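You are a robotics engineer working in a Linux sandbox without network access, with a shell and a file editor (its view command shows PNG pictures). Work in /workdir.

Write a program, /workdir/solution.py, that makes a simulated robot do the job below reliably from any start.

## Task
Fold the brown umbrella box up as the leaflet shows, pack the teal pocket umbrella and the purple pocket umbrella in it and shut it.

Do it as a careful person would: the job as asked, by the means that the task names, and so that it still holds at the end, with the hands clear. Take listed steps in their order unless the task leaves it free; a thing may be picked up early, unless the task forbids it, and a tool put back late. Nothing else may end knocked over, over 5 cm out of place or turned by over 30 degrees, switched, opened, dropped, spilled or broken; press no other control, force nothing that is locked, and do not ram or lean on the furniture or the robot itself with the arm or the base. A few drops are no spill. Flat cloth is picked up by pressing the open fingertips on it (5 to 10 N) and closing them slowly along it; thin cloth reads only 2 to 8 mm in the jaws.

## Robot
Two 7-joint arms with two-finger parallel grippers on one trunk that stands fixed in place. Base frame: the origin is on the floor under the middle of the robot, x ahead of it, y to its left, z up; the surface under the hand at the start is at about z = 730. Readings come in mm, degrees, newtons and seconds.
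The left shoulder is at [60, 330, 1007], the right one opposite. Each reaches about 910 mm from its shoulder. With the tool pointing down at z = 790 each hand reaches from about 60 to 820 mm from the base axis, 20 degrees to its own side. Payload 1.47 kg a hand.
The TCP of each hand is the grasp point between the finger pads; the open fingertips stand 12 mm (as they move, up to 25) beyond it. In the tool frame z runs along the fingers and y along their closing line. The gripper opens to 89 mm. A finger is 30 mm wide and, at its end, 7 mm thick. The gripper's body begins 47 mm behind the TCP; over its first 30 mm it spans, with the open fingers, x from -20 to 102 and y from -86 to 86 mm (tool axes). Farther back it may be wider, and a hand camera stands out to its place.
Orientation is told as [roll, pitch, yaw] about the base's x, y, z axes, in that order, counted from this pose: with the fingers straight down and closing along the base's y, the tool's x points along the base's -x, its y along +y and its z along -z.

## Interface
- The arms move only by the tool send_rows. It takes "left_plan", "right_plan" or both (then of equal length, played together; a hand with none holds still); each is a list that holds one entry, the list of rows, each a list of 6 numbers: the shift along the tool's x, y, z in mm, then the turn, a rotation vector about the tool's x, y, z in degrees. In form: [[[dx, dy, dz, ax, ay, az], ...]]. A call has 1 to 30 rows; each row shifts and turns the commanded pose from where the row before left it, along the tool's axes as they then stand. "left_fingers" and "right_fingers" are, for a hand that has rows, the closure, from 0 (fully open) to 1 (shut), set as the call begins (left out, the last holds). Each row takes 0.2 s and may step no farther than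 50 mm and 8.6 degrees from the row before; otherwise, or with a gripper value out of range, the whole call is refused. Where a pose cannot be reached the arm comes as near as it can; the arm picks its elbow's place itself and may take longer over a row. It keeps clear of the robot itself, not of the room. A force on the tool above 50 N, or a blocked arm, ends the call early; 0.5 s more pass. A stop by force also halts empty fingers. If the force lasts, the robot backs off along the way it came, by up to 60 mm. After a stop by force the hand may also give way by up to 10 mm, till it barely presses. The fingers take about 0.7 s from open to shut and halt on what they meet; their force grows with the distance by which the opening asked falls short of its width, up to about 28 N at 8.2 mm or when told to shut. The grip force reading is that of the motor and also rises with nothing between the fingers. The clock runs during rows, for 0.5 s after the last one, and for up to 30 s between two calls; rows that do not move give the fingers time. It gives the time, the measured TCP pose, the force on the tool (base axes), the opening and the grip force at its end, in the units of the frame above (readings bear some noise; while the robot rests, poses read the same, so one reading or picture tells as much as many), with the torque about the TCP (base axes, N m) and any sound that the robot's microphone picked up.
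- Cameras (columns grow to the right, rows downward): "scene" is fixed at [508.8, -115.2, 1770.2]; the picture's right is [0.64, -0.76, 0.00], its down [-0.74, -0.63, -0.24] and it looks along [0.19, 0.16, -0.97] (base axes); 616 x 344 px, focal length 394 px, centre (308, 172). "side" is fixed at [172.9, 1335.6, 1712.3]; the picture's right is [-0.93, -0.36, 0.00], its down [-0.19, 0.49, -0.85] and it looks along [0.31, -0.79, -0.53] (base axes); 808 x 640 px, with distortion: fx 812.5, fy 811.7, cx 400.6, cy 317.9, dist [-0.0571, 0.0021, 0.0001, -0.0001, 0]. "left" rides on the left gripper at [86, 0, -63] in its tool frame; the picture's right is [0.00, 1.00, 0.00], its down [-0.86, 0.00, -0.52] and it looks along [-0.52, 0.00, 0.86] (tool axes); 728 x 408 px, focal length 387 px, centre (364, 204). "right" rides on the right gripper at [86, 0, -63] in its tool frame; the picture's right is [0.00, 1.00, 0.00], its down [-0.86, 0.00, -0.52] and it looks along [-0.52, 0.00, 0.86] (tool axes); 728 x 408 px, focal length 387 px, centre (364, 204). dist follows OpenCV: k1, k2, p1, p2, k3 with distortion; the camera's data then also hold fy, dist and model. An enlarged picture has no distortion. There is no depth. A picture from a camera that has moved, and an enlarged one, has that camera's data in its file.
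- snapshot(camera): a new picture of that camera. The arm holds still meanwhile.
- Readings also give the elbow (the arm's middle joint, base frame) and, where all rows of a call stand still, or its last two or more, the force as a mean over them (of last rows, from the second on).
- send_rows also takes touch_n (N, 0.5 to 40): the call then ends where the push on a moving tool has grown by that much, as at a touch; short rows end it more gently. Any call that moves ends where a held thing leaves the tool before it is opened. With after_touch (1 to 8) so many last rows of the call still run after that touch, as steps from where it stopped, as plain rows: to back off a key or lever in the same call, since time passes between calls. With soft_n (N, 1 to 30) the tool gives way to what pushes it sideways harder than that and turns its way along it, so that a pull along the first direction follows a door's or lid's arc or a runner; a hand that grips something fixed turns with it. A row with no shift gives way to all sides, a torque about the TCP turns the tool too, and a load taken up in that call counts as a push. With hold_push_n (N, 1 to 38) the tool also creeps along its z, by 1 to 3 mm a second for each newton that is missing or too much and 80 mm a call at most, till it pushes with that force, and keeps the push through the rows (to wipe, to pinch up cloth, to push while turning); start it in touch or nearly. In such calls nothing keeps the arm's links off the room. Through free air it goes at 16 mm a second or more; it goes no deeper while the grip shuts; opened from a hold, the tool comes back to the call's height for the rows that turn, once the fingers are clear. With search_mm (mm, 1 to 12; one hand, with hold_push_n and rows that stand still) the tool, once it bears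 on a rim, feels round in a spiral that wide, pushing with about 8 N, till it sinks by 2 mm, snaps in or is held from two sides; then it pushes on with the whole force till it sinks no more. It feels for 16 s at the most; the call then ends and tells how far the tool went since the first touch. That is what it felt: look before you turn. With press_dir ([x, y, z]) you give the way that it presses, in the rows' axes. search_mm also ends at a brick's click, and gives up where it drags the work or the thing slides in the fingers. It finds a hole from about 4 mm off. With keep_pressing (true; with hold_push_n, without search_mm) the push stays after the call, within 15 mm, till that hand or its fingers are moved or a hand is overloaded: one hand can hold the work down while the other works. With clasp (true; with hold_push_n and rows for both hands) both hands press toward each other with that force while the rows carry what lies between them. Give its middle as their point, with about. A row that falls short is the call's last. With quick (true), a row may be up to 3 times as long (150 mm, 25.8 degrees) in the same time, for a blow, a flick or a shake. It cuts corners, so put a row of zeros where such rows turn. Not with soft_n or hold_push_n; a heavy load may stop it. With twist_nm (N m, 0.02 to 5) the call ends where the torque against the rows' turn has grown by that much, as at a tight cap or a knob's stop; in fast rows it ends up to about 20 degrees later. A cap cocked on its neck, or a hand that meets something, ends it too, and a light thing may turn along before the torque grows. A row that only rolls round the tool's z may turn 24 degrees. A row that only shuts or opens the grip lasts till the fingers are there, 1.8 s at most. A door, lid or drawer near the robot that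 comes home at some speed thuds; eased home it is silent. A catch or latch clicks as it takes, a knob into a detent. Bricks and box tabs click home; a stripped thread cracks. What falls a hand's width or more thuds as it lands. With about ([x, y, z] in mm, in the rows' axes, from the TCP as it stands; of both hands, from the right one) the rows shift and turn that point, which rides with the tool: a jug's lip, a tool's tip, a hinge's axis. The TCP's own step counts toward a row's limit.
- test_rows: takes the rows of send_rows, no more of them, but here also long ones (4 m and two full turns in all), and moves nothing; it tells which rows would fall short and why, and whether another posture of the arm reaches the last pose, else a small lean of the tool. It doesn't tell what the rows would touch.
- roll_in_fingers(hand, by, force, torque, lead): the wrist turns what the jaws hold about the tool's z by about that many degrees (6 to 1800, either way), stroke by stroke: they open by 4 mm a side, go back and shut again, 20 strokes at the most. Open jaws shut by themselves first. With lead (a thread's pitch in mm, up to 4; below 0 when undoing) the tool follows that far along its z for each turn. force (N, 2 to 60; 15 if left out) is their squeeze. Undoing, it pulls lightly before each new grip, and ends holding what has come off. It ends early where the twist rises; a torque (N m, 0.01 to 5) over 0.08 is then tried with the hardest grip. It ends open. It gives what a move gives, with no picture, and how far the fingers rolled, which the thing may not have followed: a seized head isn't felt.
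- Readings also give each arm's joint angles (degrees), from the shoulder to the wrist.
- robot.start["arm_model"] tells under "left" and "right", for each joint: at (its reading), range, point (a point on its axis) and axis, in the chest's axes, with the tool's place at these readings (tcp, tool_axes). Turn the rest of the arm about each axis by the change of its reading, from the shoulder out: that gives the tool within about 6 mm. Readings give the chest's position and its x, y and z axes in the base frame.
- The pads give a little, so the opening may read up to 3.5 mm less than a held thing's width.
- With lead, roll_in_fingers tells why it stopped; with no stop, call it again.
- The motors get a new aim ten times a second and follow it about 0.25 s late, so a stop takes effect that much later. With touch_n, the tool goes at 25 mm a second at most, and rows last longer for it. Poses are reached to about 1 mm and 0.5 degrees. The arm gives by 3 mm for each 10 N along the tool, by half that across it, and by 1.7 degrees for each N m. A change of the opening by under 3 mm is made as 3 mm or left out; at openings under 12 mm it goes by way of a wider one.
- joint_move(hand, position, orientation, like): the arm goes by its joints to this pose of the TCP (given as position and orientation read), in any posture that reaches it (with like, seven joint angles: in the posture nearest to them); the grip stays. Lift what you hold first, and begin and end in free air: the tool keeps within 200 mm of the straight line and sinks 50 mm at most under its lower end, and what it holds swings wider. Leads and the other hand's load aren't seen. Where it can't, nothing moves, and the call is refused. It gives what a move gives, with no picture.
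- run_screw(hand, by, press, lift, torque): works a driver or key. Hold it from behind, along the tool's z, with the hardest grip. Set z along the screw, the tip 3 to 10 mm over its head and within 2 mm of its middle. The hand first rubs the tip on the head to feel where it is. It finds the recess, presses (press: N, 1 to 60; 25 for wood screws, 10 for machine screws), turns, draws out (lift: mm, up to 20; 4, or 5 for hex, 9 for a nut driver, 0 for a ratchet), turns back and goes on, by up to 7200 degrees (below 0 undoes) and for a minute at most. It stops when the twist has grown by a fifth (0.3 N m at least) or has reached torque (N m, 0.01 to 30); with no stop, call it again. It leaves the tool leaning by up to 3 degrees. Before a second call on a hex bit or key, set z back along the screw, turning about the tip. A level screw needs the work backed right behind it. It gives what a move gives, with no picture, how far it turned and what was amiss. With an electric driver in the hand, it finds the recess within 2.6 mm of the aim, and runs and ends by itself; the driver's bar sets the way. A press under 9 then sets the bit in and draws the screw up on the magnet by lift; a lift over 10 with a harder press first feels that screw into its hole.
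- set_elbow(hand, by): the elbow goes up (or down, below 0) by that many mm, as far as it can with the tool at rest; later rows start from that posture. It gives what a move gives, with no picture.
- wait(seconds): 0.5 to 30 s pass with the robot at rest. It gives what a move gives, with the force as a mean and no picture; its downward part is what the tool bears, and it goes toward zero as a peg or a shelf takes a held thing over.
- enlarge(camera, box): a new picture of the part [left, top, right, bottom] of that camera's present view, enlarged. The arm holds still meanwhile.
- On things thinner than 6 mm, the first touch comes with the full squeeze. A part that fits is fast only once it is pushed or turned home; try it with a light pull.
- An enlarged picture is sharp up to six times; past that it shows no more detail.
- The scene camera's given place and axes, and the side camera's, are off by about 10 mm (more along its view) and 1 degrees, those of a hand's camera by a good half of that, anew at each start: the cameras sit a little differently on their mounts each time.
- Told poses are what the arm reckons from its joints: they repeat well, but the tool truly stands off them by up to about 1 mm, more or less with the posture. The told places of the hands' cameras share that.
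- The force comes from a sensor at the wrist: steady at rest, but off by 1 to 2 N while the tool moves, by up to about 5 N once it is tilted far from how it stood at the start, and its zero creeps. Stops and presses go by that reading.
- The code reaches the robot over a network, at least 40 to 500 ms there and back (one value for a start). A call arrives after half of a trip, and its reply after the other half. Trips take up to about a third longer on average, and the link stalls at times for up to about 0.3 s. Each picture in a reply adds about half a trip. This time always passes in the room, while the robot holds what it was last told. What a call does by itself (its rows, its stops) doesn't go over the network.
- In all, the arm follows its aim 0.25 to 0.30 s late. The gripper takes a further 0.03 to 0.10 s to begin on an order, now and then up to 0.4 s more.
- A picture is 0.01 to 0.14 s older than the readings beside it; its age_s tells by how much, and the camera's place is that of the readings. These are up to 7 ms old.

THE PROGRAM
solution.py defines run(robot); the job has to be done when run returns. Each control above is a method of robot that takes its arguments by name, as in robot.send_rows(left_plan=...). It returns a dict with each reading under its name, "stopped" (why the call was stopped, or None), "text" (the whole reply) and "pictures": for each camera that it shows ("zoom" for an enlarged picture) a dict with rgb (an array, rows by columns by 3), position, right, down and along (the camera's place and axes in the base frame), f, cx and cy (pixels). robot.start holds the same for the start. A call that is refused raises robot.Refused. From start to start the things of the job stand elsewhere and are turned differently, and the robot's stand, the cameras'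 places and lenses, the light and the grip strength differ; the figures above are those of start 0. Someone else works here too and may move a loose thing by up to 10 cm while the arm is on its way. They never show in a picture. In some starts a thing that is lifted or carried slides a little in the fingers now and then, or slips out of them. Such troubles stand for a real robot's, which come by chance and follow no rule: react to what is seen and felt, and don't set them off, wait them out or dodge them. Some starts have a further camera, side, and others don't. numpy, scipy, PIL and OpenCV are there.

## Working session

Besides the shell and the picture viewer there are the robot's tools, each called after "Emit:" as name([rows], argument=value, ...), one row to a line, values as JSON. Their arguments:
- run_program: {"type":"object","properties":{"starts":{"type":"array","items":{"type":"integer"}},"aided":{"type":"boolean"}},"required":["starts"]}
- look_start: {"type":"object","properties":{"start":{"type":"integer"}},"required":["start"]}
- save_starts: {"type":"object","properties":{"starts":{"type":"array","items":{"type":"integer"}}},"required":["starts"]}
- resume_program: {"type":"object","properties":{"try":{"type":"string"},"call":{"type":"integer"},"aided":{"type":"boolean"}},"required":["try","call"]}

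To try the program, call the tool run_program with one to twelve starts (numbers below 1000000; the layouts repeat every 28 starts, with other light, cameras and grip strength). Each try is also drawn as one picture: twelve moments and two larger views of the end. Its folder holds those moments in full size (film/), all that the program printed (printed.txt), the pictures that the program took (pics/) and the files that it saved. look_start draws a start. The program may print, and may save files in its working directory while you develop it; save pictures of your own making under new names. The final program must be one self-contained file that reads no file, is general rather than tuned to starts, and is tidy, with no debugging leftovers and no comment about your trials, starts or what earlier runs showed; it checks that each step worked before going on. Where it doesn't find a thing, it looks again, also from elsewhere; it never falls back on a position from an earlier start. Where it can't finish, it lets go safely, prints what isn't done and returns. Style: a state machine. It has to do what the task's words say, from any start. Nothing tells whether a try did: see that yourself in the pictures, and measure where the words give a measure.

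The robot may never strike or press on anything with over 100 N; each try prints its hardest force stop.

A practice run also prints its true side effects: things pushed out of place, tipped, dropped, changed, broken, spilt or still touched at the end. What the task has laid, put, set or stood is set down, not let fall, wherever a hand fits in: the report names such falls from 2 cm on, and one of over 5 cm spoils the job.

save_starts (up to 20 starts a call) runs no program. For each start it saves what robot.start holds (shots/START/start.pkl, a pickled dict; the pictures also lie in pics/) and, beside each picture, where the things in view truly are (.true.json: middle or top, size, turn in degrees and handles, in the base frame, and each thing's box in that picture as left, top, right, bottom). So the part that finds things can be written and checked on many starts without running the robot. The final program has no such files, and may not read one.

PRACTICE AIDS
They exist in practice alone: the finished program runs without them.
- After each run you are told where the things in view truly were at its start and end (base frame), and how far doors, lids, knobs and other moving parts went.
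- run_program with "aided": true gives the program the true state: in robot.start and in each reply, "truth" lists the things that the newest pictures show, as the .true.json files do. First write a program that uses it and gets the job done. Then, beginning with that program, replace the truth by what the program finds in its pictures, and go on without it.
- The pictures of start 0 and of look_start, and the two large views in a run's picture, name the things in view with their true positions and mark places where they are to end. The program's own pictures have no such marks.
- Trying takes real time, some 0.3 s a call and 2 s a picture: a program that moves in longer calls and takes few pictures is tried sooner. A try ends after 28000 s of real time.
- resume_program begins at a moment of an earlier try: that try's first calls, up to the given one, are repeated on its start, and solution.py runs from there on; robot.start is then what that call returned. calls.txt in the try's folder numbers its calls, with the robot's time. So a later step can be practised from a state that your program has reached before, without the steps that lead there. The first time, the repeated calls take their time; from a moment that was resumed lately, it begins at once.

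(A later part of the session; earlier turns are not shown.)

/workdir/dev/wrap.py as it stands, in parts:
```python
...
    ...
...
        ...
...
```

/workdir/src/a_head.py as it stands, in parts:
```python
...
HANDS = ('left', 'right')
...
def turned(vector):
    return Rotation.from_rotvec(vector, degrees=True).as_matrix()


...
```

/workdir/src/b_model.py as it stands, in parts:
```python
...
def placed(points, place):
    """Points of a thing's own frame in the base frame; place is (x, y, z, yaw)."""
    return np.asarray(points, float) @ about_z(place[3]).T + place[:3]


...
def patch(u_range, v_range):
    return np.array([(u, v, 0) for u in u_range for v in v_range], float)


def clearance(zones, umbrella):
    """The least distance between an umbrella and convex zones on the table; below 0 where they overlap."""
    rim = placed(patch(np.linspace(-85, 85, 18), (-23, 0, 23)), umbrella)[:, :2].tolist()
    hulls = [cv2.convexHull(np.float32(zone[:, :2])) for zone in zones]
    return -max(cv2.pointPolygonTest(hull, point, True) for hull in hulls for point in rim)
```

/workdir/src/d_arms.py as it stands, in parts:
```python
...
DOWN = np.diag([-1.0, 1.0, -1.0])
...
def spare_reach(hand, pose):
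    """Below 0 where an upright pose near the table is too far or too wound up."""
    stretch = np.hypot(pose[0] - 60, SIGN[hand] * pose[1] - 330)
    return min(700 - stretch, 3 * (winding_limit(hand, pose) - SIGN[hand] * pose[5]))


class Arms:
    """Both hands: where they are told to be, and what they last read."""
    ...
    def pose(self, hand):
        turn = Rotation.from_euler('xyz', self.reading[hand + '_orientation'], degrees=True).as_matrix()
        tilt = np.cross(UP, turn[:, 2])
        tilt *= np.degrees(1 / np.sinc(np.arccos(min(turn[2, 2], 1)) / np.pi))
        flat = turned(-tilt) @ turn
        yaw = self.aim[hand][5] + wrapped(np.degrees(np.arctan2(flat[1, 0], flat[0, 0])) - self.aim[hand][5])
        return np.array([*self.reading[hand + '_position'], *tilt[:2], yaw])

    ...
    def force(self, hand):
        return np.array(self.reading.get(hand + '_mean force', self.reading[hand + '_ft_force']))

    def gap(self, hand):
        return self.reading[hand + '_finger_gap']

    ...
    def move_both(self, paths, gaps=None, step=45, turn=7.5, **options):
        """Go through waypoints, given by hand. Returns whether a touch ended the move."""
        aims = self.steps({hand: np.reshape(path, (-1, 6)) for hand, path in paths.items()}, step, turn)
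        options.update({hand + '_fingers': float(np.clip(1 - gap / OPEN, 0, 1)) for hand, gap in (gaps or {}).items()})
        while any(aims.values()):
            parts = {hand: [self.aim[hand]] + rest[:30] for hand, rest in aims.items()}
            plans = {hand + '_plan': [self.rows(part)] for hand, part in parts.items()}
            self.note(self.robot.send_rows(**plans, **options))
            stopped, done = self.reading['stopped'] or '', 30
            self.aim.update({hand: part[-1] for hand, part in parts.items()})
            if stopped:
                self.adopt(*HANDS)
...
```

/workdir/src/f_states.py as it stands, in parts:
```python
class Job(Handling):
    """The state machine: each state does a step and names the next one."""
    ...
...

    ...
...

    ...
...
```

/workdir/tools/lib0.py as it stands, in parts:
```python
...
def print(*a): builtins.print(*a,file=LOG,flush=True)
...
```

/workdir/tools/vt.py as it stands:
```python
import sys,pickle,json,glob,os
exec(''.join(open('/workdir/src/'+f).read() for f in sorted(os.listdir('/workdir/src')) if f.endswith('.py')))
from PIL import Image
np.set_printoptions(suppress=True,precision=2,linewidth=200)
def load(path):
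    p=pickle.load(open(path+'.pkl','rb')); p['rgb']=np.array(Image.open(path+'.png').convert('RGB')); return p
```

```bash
        self.box, mounts, sure = calibrate(views, search_box(every, {}, self.box, 150, 45))
        if not sure:
            raise Trouble('the blank was not seen clearly')
        for hand in HANDS:
            self.mounts[hand][:] = mounts[hand]
        self.edge = find_table_edge(every, self.box[2])
        if self.edge is None:
            raise Trouble('the edge of the table was not found')
        for colour in UMBRELLAS:
            seen = [place for place in (find_umbrella(view, colour, self.box[2]) for view in every) if place is not None]
            self.umbrellas[colour] = seen[0] if seen else self.find_umbrella(colour)
        return 'first_side'

    def lane(self):
        """The place on the table's edge from which the widest free lane runs in between the umbrellas."""
        x, yaw = self.edge
        places = [np.array([x - y * np.tan(np.radians(yaw)), y, self.box[2], yaw]) for y in range(-110, 111, 2)]
        return max(places, key=lambda place: min(clearance([placed(patch((0, 420), (-1, 1)), place)], umbrella)
                                                 for umbrella in self.umbrellas.values()))

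    def in_lane(self, depth, sideways=0, turn=0):
        lane = self.lane()
        return np.r_[placed((depth, sideways, 0), lane), lane[3] + turn]

    def folding_place(self):
        return self.in_lane(np.clip(500 - self.lane()[0], 85, 122))

    def swept(self, goal, pivot):
        return [placed(np.vstack(box_solids(self.folds)), place) for place in self.way(self.box, goal, pivot)]

    def finger_zone(self, hand, place):
        return placed(patch((-45, 45), (0, 186 * SIGN[hand])), place)

    def fold_side(self, hand):
        s = SIGN[hand]
        self.hold(OTHER[hand], 0, -45 * s, (0, -20 * s))
        self.check_box(hand)
        for _ in range(3):
            if self.fold_up(hand, (0, SIDE_V * s), (0, s), 43, 270 * s, 142, 50, 35):
                break
        else:
            raise Trouble(f'the {hand} side did not come up')
        self.folds[hand + ' side'] = 83

    def first_side(self):
        self.find_box()

        def ease(hand):
            s = SIGN[hand]
            reach = min(spare_reach(hand, self.at(0, v * s, 0, 273 * s)) for v in (90, 172))
            room = min(clearance([self.finger_zone(hand, self.box)], place) for place in self.umbrellas.values())
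            return min(reach, 0), min(room, 6), reach

        self.first = hand = max(HANDS, key=ease)
        self.make_room([self.finger_zone(hand, self.box)])
        self.find_box()
        self.fold_side(hand)
        self.let_go(OTHER[hand])
        return 'to_edge'

    def to_edge(self):
        hand, goal = self.first, self.folding_place()
        self.make_room(self.swept(goal, 50) + [self.finger_zone(h, goal) for h in HANDS])
        self.find_box()
        self.slide(hand, (0, 103 * SIGN[hand]), 180 * SIGN[hand], goal, 50, (1, 6))
        return 'second_side'

    def second_side(self):
        self.find_box()
        self.fold_side(OTHER[self.first])
        self.let_go(self.first)
        return 'ears'

    def ears(self):
        for hand in HANDS:
            s = SIGN[hand]
            self.find_box()
            self.hold(OTHER[hand], 0, -30 * s, (0, -20 * s))
            self.check_box(hand)
            self.fold_ear(hand, -1, 135)
            self.fold_ear(hand, 1, 157)
            self.true_up_side(hand)
            self.folds.update({hand + ' front ear': 77, hand + ' back ear': 89})
            self.let_go(OTHER[hand])
        return 'front'

    def front(self):
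        hand = 'left'
        self.find_box()
        self.hold_side(OTHER[hand])
        self.check_box(hand)
        self.roll_front(hand)
        self.folds.update({'front wall': 52, 'wall top': 60, 'inner wall': 35})
        self.park(hand)
        self.check_box(hand, 15)
        self.lock_front(hand)
        self.let_go(OTHER[hand], 30)
        self.folds.update(LOCKED)
        self.locked = True
        return 'wings'

    def wings(self):
        for hand in HANDS:
            s = SIGN[hand]
            self.find_box()
            self.hold(OTHER[hand], 175, -35 * s, (0, -20 * s))
            self.check_box(hand)
            for _ in range(3):
                if self.fold_up(hand, (182, WING_V * s), (0, s), 34, 270 * s, 142, 40, 26):
                    break
            self.folds[hand + ' wing'] = 82
            self.let_go(OTHER[hand])
        return 'turn'

    def turn(self):
        for colour in UMBRELLAS:
            self.find_umbrella(colour)
        self.find_box()
        side = 1 if self.lane()[1] >= 0 else -1
        hand = 'right' if side > 0 else 'left'
        goal = self.in_lane(118, -112 * side, 90 * side)
        self.make_room(self.swept(goal, 100) + [placed(patch((-86, 310), (-60, 60)), goal)])
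        self.find_box()
        self.slide(hand, (-63, 0), 270 * SIGN[hand], goal, 100, (7, 14))
        self.lid_side = side
        return 'flap'

    def roles(self):
        """The hand on the lid's side and the one on the tray's."""
        return HANDS[::self.lid_side]

    def flap(self):
        hand, holder = self.roles()
        self.find_box()
        self.arms.move(hand, self.at(300, 0, 165, 180 * self.lid_side))
        self.hold(holder, 160, 0, (-20, 0))
        self.check_box(hand)
        for _ in range(3):
            if self.fold_up(hand, (FLAP_U, 0), (1, 0), 34.5, 180 * self.lid_side, 150, 50, 27):
                break
        self.folds['flap'] = 88
        self.let_go(holder)
        return 'back_wall'

    def back_wall(self):
        hand, holder = self.roles()
        self.find_box()
        self.hold(holder, -20, 0, (-25, 0))
        self.check_box(hand)
        self.lift_lid(hand)
        self.arms.move(hand, [self.against_lid(hand, u, z) for u, z in ((250, 130), (246, 40))], 0)
        self.descend(hand, self.against_lid(hand, 244, 12))
        self.arms.move(hand, self.crank(hand, (12, 16, *range(20, 91, 5))) + [self.against_lid(hand, 35, 145)] * 2, step=17)
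        self.arms.wait(4)
        self.arms.move(hand, [self.against_lid(hand, u, z) for u, z in ((70, 147), (120, 150), (170, 165), (200, 195))], step=25)
        self.folds.update({'back wall': 43, 'lid': 5})
        self.let_go(holder)
        return 'pack'

    def pack(self):
        order = sorted(UMBRELLAS, key=lambda colour: -within(self.umbrellas[colour][:3], self.box)[0])
        for colour, (entry, depth, rest) in zip(order, ((28, 18, 41), (-16, 30, -23))):
            self.find_box()
            hand, pose = self.grasp(colour)
            s = SIGN[hand]
            high = np.vstack(box_solids(self.folds))[:, 2].max() + 30 if s == self.lid_side else 72

            def inside(u, z):
                return self.at(u, 0, z, 180 * s - 90 * self.lid_side, point=(0, 0, tip_length(46)))

            above = inside(entry, high)
            self.arms.move_both({hand: [np.r_[pose[:2], above[2], pose[3:]], above, inside(entry, 66)],
                                 OTHER[hand]: self.aside(OTHER[hand], above)}, step=35)
            self.still_holding(hand)
            self.view(hand)
            self.descend(hand, inside(entry, depth))
            self.arms.move(hand, [inside(rest, depth)] * 2, step=6)
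            self.set_down(hand, inside(rest, 0))
            self.arms.lift(hand, 140)
            self.view(hand)
        return 'shut'

    def shut(self):
        arms = self.arms
        hand, guide = self.roles()
        self.find_box()

        def guiding(u, z):
            return self.at(u, 0, z, -360 * self.lid_side, (-25, 0), (-15, 0, TIP))

        def on_lid(angle):
            cos, sin = heading(angle)
            return self.against_lid(hand, WALL_U - 95 * sin + MID * cos, 44.4 + 95 * cos + MID * sin)

        arms.move_both({hand: [self.against_lid(hand, u, z) for u, z in ((245, 170), (225, 70))],
                        guide: [guiding(-90, 110), guiding(-70, 60)]}, dict.fromkeys(HANDS, 0))
        self.descend(guide, guiding(-69.5, 34))
        arms.move(hand, self.crank(hand, range(35, 91, 5)) + [on_lid(a) for a in (10, 20, 30, 40, 50, 60, 68, 68)], step=16)
        self.box = self.box + np.r_[-1.5 * heading(self.box[3]), 0, 0]
        arms.move(guide, [guiding(-73, 36), guiding(-73, 62), guiding(-54, 62), guiding(-54, 62)], step=8)
        arms.move_both({hand: [on_lid(a) for a in (72, 75, 79, 79)], guide: [guiding(-54, z) for z in (62, 60, 57, 57)]}, step=4)
        arms.move(guide, [guiding(-70, 60), guiding(-100, 75)], step=15)
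        arms.move(hand, [on_lid(a) for a in (83, 87, 90, 92, 94)], step=4, touch_n=8)
        arms.wait(5)
        arms.move(hand, shifted(arms.aim[hand], UP * 10), step=3)
        arms.lift(hand, 100)
        self.folds.update({'back wall': 88, 'lid': 91})
        self.find_box()
        return 'done'

    def get_clear(self):
        for hand in HANDS:
            self.let_go(hand, 40 if self.arms.gap(hand) > 1 else None)

    def work(self, state='survey'):
        while state != 'done':
            try:
                state = getattr(self, state)()
            except (Trouble, self.robot.Refused) as trouble:
                print(f'Not done: {state} ({trouble}).')
                self.get_clear()
                return


def run(robot):
    Job(robot).work()
E
mkdir -p dev && cat > dev/wrap.py <<'E'


# ================= development wrapper (never part of the final program)
import pickle as _pk, base64 as _b64, traceback as _tb, time as _time
np.set_printoptions(suppress=True, precision=1, linewidth=220)
_LOG = open('log.txt', 'w')
def _log(*a): print(*a, file=_LOG, flush=True)
def _f(a, n=1): return ','.join('%.*f' % (n, x) for x in np.ravel(a))
def _short(k): return {'lid': 'lid'}.get(k) or ''.join(w[0] for w in k.split()) + ('g' if 'wing' in k else '')
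class _Proxy:
    def __init__(s, robot):
        s.r = robot; s.start = robot.start; s.Refused = robot.Refused; s.n = 0; s.job = None; s.T = {}; s.old = {}; s.t = 0; s.depth = 0; s.pics = []
        s.take(robot.start)
    def take(s, r):
        t = r.get('truth')
        for x in (t['things'] if isinstance(t, dict) else t or []):
            s.T[x['name'].replace('brown umbrella box', '').replace(' pocket umbrella', '').replace('lid ', '').strip() or 'box'] = x
    def changes(s):
        N = {_short(k): int(round(v['now'])) for k, v in sorted(s.T.items()) if 'now' in v}
        for k in ('box', 'teal', 'purple'):
            if k in s.T: t = s.T[k]; N[k] = '%d,%d,%d/%d/%d' % (*t['centre'], wrapped(t['yaw'] + 90), t['tilt'])
        o = ' '.join('%s=%s' % (k, v) for k, v in N.items() if s.old.get(k, 0) != v); s.old = N
        return o
    def err(s, place, name='box'):
        if name not in s.T or place is None: return ''
        t = s.T[name]
        return 'err %s/%.1f' % (_f(about_z(-place[3])[:2, :2] @ (place[:2] - t['centre'][:2])), wrapped(place[3] - t['yaw'] - 90))
    def call(s, name, **kw):
        r = getattr(s.r, name)(**kw); s.n += 1; s.take(r); s.t = r.get('time', s.t); j = s.job
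        if name == 'snapshot':
            s.pics.append(dict(n=s.n, camera=kw['camera'], picture={k: v for k, v in r['pictures'][kw['camera']].items() if k != 'rgb'}, truth=dict(s.T), state=s.state,
                               box=j.box.copy(), folds=dict(j.folds), mount=j.mounts[kw['camera']].copy(), locked=j.locked, stack=list(s.stack)))
            cv2.imwrite('p%03d_%s.png' % (s.n, kw['camera']), r['pictures'][kw['camera']]['rgb'][..., ::-1]); _pk.dump(s.pics, open('pics.pkl', 'wb'))
            _log('   #%d pic %s %s' % (s.n, kw['camera'], s.changes()))
            return r
        o = '   #%d t%.0f' % (s.n, s.t); keep = j.arms.reading; j.arms.reading = r
        for h in HANDS:
            if h + '_plan' in kw or name == 'wait' and np.linalg.norm(j.arms.force(h)) > 1.5:
                o += ' %s %s F%s g%.0f' % (h[0].upper(), _f(j.where(h, (0, 0, tip_length(j.arms.gap(h))))), _f(about_z(-j.box[3]) @ j.arms.force(h)), j.arms.gap(h))
        j.arms.reading = keep
        if r.get('stopped'): o += ' STOP ' + ('touch' if 'as much' in r['stopped'] else 'left' if 'held thing' in r['stopped'] else r['stopped'][:90])
        o += ''.join(' [%s: %s]' % (k[:24], str(v)[:110]) for k, v in r.items() if 'heard' in k or 'out of reach' in k)
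        _log(o, s.changes())
        return r
    def __getattr__(s, name): return lambda **kw: s.call(name, **kw)
def _trace(cls, name, P, after=None):
    f = getattr(cls, name)
    def g(self, *a, **k):
        _log('%s(%s)' % (name, ' '.join(x if isinstance(x, str) else _f(x, 0) for x in a if isinstance(x, (str, int, float, np.ndarray)))))
        P.stack.append(name)
        try: out = f(self, *a, **k)
        except Trouble as e:
            if not getattr(e, 'told', 0): _log('TROUBLE in', name, e); e.told = 1
            raise
        finally: P.stack.pop()
        if after: _log('   ->', after(self, out, *a))
        return out
    setattr(cls, name, g)
def run(robot):
    P = _Proxy(robot); P.stack = []; P.state = ''; job = P.job = Job(P); saved = {}
    for name in ('find_box', 'check_box', 'hold', 'hold_side', 'let_go', 'slide', 'fold_ear', 'true_up_side', 'roll_front', 'lock_front', 'lift_lid', 'grasp', 'set_down', 'get_clear', *_TRACED):
        if hasattr(Job, name): _trace(Job, name, P)
    _trace(Job, 'fold_up', P, lambda s, o, *a: o)
    _trace(Job, 'find_umbrella', P, lambda s, o, c: '%s %s' % (o, P.err(o, c)))
    fb = fit_box
    def fb2(views, place, folds, loose):
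        p, f, sure = fb(views, place, folds, loose)
        _log('   fit', _f(p), P.err(p), 'sure' if sure else 'UNSURE', _FITINFO[0], ' '.join('%s=%.0f' % (_short(k), v) + ('(%+.0f)' % (v - P.T[k]['now']) if k in P.T else '') for k, v in f.items()))
        return p, f, sure
    ft = fit; _FITINFO = ['']
    def ft2(*a):
        x, d, g = ft(*a); _FITINFO[0] = 'sd %s ag %s' % (_f(d[:3]), _f(g, 2))
        if len(a) > 4: _log('   calib', _f(x), P.err(x[:4]), _FITINFO[0])
        return x, d, g
    globals().update(fit_box=fb2, fit=ft2)
    def state_wrapper(name):
        f = getattr(Job, name)
        def g(self):
            P.state = name; _log('==== %s call %d t%.0f cpu%.0f' % (name, P.n, P.t, _time.process_time()), 'edge', self.edge)
            d = {k: v for k, v in vars(self).items() if k not in ('robot', 'arms')}
            saved[P.n] = _pk.dumps((name, d, self.arms.aim)); _pk.dump(saved, open('states.pkl', 'wb'))
            return f(self)
        setattr(Job, name, g)
    for name in _STATES:
        if hasattr(Job, name): state_wrapper(name)
    state = 'survey'
    if _RESUME:
        P.n = _RESUME[0]; state, d, aim = _pk.loads(_b64.b64decode(_RESUME[1])); vars(job).update(d); job.arms.aim = aim
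    try: job.work(state)
    except Exception: _log(_tb.format_exc()); print(_tb.format_exc()[-600:])
    P.old = {}; P.call('snapshot', camera='scene'); _log('END t%.0f' % P.t)
E
cat > dev/build.py <<'E'
"""build.py final | dev | resume RUN STATE[:k]"""
import sys,os,pickle,base64,re
src=''.join(open('/workdir/src/'+f).read() for f in sorted(os.listdir('/workdir/src')) if f.endswith('.py'))
compile(src,'solution.py','exec')
if sys.argv[1]!='final':
    resume=None
    if sys.argv[1]=='resume':
        S=pickle.load(open(f'/workdir/runs/{sys.argv[2]}/states.pkl','rb')); name,_,k=sys.argv[3].partition(':')
        n=[n for n in sorted(S) if pickle.loads(S[n])[0]==name][int(k or 0)]; resume=(n,base64.b64encode(S[n]).decode()); print('resume at call',n)
    states=sorted(set(re.findall(r"return '(\w+)'",open('/workdir/src/f_states.py').read()))|{'survey'}|set(os.environ.get('STATES','').split()))
    src+=f'\n_RESUME = {resume!r}\n_STATES = {states!r}\n_TRACED = {os.environ.get("TRACED","").split()!r}\n'+open('/workdir/dev/wrap.py').read()
compile(src,'solution.py','exec'); open('/workdir/solution.py','w').write(src)
E
python3 dev/build.py dev && python3 -m pyflakes solution.py 2>/dev/null | head; python3 - <<'E'
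import json
T=json.load(open('/workdir/shots/6/pics/000_scene.true.json'))['things']; print([t['name'] for t in T])
E
```

```text
['brown umbrella box', 'teal pocket umbrella', 'brown umbrella box inside', 'purple pocket umbrella', 'brown umbrella box right side', 'brown umbrella box right front ear', 'brown umbrella box left front ear', 'brown umbrella box right back ear', 'brown umbrella box left side', 'brown umbrella box front wall', 'brown umbrella box left back ear', 'brown umbrella box wall top', 'brown umbrella box inner wall', 'brown umbrella box right lid wing', 'brown umbrella box back wall', 'brown umbrella box left lid wing']
```

```bash
cd /workdir && cat > dev/fake.py <<'E'
"""Kinematic dry run: catches typos and row-limit violations; vision is stubbed."""
exec(open('/workdir/tools/vt.py').read())
import inspect
class Fake:
    class Refused(Exception): pass
    def __init__(s):
        s.P={'left':(np.array([424.,186,1010]),DOWN.copy()),'right':(np.array([441.,-141,1021]),DOWN.copy())}; s.g={h:88.8 for h in HANDS}; s.t=0; s.n=0; s.pics=0
        s.start=s.reply(); s.start['pictures']={k:None for k in('left','right','scene')}
    def reply(s,stopped=None):
        r={'stopped':stopped,'time':s.t,'heard':'click, click'}
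        for h,(p,R) in s.P.items():
            r[h+'_position']=list(p); r[h+'_orientation']=list(Rotation.from_matrix(R@DOWN).as_euler('xyz',degrees=True)); r[h+'_ft_force']=[0,3.,12.]; r[h+'_finger_gap']=s.g[h]; r[h+'_torque']=[0,0,0]
        return r
    def send_rows(s,**k):
        s.n+=1; names=[f.function for f in inspect.stack()]
        for h in HANDS:
            if h+'_fingers' in k:
                s.g[h]=(1-k[h+'_fingers'])*88.8
                if s.g[h]==0 and 'grip' in names: s.g[h]=45.6 if 'grasp' in names else 9.8 if 'turn' in names or 'lock_front' in names else 2.7
        L=[len(k[h+'_plan'][0]) for h in HANDS if h+'_plan' in k]; assert len(set(L))==1 and 1<=L[0]<=30,L
        for i in range(L[0]):
            s.t+=.2
            for h in HANDS:
                if h+'_plan' in k:
                    row=np.array(k[h+'_plan'][0][i]); assert np.linalg.norm(row[:3])<=50 and np.linalg.norm(row[3:])<=8.6,row
                    p,R=s.P[h]; s.P[h]=(p+R@row[:3],R@turned(row[3:]))
                    if k.get('touch_n') and 'descend' not in names and (s.P[h][0]+s.P[h][1]@[0,0,24])[2]<(741 if 'set_down' in names else 735): s.t+=.5; return s.reply(f"stopped in row {i+1}: the commanded pose now lies on the row's line")
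        s.t+=.6; return s.reply()
    def wait(s,seconds): s.t+=seconds; return s.reply()
    def snapshot(s,camera): s.pics+=1; return {'pictures':{camera:None}}
i=int(sys.argv[1]); T={}
for f in glob.glob(f'/workdir/shots/{i}/pics/*.true.json'):
    for t in json.load(open(f))['things']: T[t['name']]=t
pl=lambda t:np.array([*t['centre'][:2],730,t['yaw']+90.]); B=pl(T['brown umbrella box'])
View=lambda *a:None
search_box=lambda v,f,a,*r:B if not any(f.values()) else a
calibrate=lambda v,p:(B,{h:np.zeros(6) for h in HANDS},True)
fit_box=lambda v,p,f,l:(p,{},True)
find_table_edge=lambda *a:np.array([B[0]-180,0.])
find_umbrella=lambda v,c,*z:job.umbrellas.get(c,pl(T[c+' pocket umbrella']))
if os.path.exists('/workdir/dev/fake_extra.py'): exec(open('/workdir/dev/fake_extra.py').read())
R=Fake(); job=Job(R); worst={}
mb=Arms.move_both
def mb2(s,paths,*a,**k):
    for h,p in paths.items():
        for q in np.reshape(p,(-1,6)):
            m=spare_reach(h,q)
            if m<0: fn=[f.function for f in inspect.stack()][1:]; key=(h,*[x for x in fn if x not in('move','work','<module>','mb2')]); worst[key]=min(worst.get(key,0),round(m))
    return mb(s,paths,*a,**k)
Arms.move_both=mb2
gr=Job.grasp; moved=[]
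def gr2(s,c,*a):
    if 'make_room' in [f.function for f in inspect.stack()]: moved.append((c,inspect.stack()[2].function))
    return gr(s,c,*a)
Job.grasp=gr2
job.work(); print(i,'t %.0f calls %d pics %d'%(R.t,R.n,R.pics),getattr(job,'first',''),job.lid_side,moved,worst)
E
python3 dev/fake.py 6 && (for i in $(seq 0 27); do echo $i; done | xargs -P2 -n1 python3 dev/fake.py 2>&1 | sort -n)
```

```text
6 t 504 calls 218 pics 60 left 1 [] {}
0 t 505 calls 218 pics 60 left 1 [] {}
1 t 504 calls 218 pics 60 left -1 [] {}
2 t 504 calls 218 pics 60 left -1 [] {}
3 t 505 calls 218 pics 60 left -1 [] {('left', 'hold', 'wings'): -7, ('left', 'feel_floor', 'hold', 'wings'): -7, ('left', 'press', 'hold', 'wings'): -7, ('left', 'lift', 'let_go', 'wings'): -5}
4 t 504 calls 218 pics 60 left -1 [] {}
5 t 504 calls 218 pics 60 right -1 [] {('left', 'hold', 'wings'): -2, ('left', 'feel_floor', 'hold', 'wings'): -2, ('left', 'press', 'hold', 'wings'): -2, ('left', 'lift', 'let_go', 'wings'): 0}
6 t 504 calls 218 pics 60 left 1 [] {}
7 t 504 calls 218 pics 60 left 1 [] {}
8 t 505 calls 218 pics 60 left 1 [] {('right', 'hold', 'wings'): -1, ('right', 'feel_floor', 'hold', 'wings'): -1, ('right', 'press', 'hold', 'wings'): -3, ('right', 'lift', 'let_go', 'wings'): -3}
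9 t 505 calls 218 pics 60 left -1 [] {}
10 t 504 calls 218 pics 60 left 1 [] {('right', 'hold', 'wings'): -1, ('right', 'feel_floor', 'hold', 'wings'): -1, ('right', 'press', 'hold', 'wings'): -3, ('right', 'lift', 'let_go', 'wings'): -3}
11 t 504 calls 218 pics 60 right -1 [] {('left', 'fold_up', 'wings'): -12, ('left', 'hold', 'wings'): -31, ('left', 'feel_floor', 'hold', 'wings'): -31, ('left', 'press', 'hold', 'wings'): -31, ('left', 'lift', 'let_go', 'wings'): -29}
12 t 504 calls 218 pics 60 right -1 [] {}
13 t 504 calls 218 pics 60 left 1 [] {}
14 t 503 calls 218 pics 60 right 1 [] {}
15 t 504 calls 218 pics 60 right 1 [] {}
16 t 504 calls 218 pics 60 left 1 [] {}
17 t 506 calls 218 pics 60 left 1 [] {('right', 'press', 'hold', 'wings'): -1, ('right', 'lift', 'let_go', 'wings'): -1}
18 t 504 calls 218 pics 60 right -1 [] {}
19 t 504 calls 218 pics 60 left 1 [] {('right', 'press', 'hold', 'wings'): -1, ('right', 'lift', 'let_go', 'wings'): -1}
20 t 505 calls 218 pics 60 right -1 [] {}
21 t 524 calls 228 pics 62 left 1 [('purple', 'turn')] {}
22 t 504 calls 218 pics 60 right 1 [] {}
23 t 505 calls 218 pics 60 right -1 [] {('left', 'hold', 'wings'): -10, ('left', 'feel_floor', 'hold', 'wings'): -10, ('left', 'press', 'hold', 'wings'): -10, ('left', 'lift', 'let_go', 'wings'): -8}
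24 t 504 calls 218 pics 60 left 1 [] {}
25 t 505 calls 218 pics 60 right 1 [] {}
26 t 504 calls 218 pics 60 right 1 [] {}
27 t 505 calls 218 pics 60 left -1 [] {}
```

```bash
cd /workdir && python3 - <<'E'
p='src/f_states.py'; s=open(p).read()
old=s[s.index('    def lane(self):'):s.index('    def swept(')]
new='''    def lane(self, width):
        """The place on the table's edge, as central as may be, where a lane runs in between the umbrellas."""
        x, yaw = self.edge

        def merit(place):
            room = min(clearance([placed(patch((0, 420), (-1, 1)), place)], u) for u in self.umbrellas.values())
            return min(room, width / 2), -abs(place[1])

        return max((np.array([x - y * np.tan(np.radians(yaw)), y, self.box[2], yaw]) for y in range(-110, 111, 2)), key=merit)

    def folding_place(self):
        lane = self.lane(400)
        return np.r_[placed((np.clip(495 - lane[0], 85, 120), 0, 0), lane), lane[3]]

'''
s=s.replace(old,new)
s=s.replace('''        side = 1 if self.lane()[1] >= 0 else -1
''','''        lane = self.lane(440)
        side = 1 if lane[1] >= 0 else -1
''').replace("goal = self.in_lane(118, -112 * side, 90 * side)","goal = np.r_[placed((118, -112 * side, 0), lane), lane[3] + 90 * side]")
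open(p,'w').write(s)
E
sed -i '/^LANE = /d' src/e_job.py; for i in 11 21 23 3; do python3 dev/fake.py $i; done; python3 dev/build.py dev
```

```text
11 t 504 calls 218 pics 60 right -1 [] {('left', 'fold_up', 'wings'): -1, ('left', 'hold', 'wings'): -19, ('left', 'feel_floor', 'hold', 'wings'): -19, ('left', 'press', 'hold', 'wings'): -19, ('left', 'lift', 'let_go', 'wings'): -17}
21 t 524 calls 228 pics 62 left 1 [('purple', 'turn')] {}
23 t 505 calls 218 pics 60 right -1 [] {}
3 t 523 calls 228 pics 62 left -1 [('teal', 'turn')] {}
```

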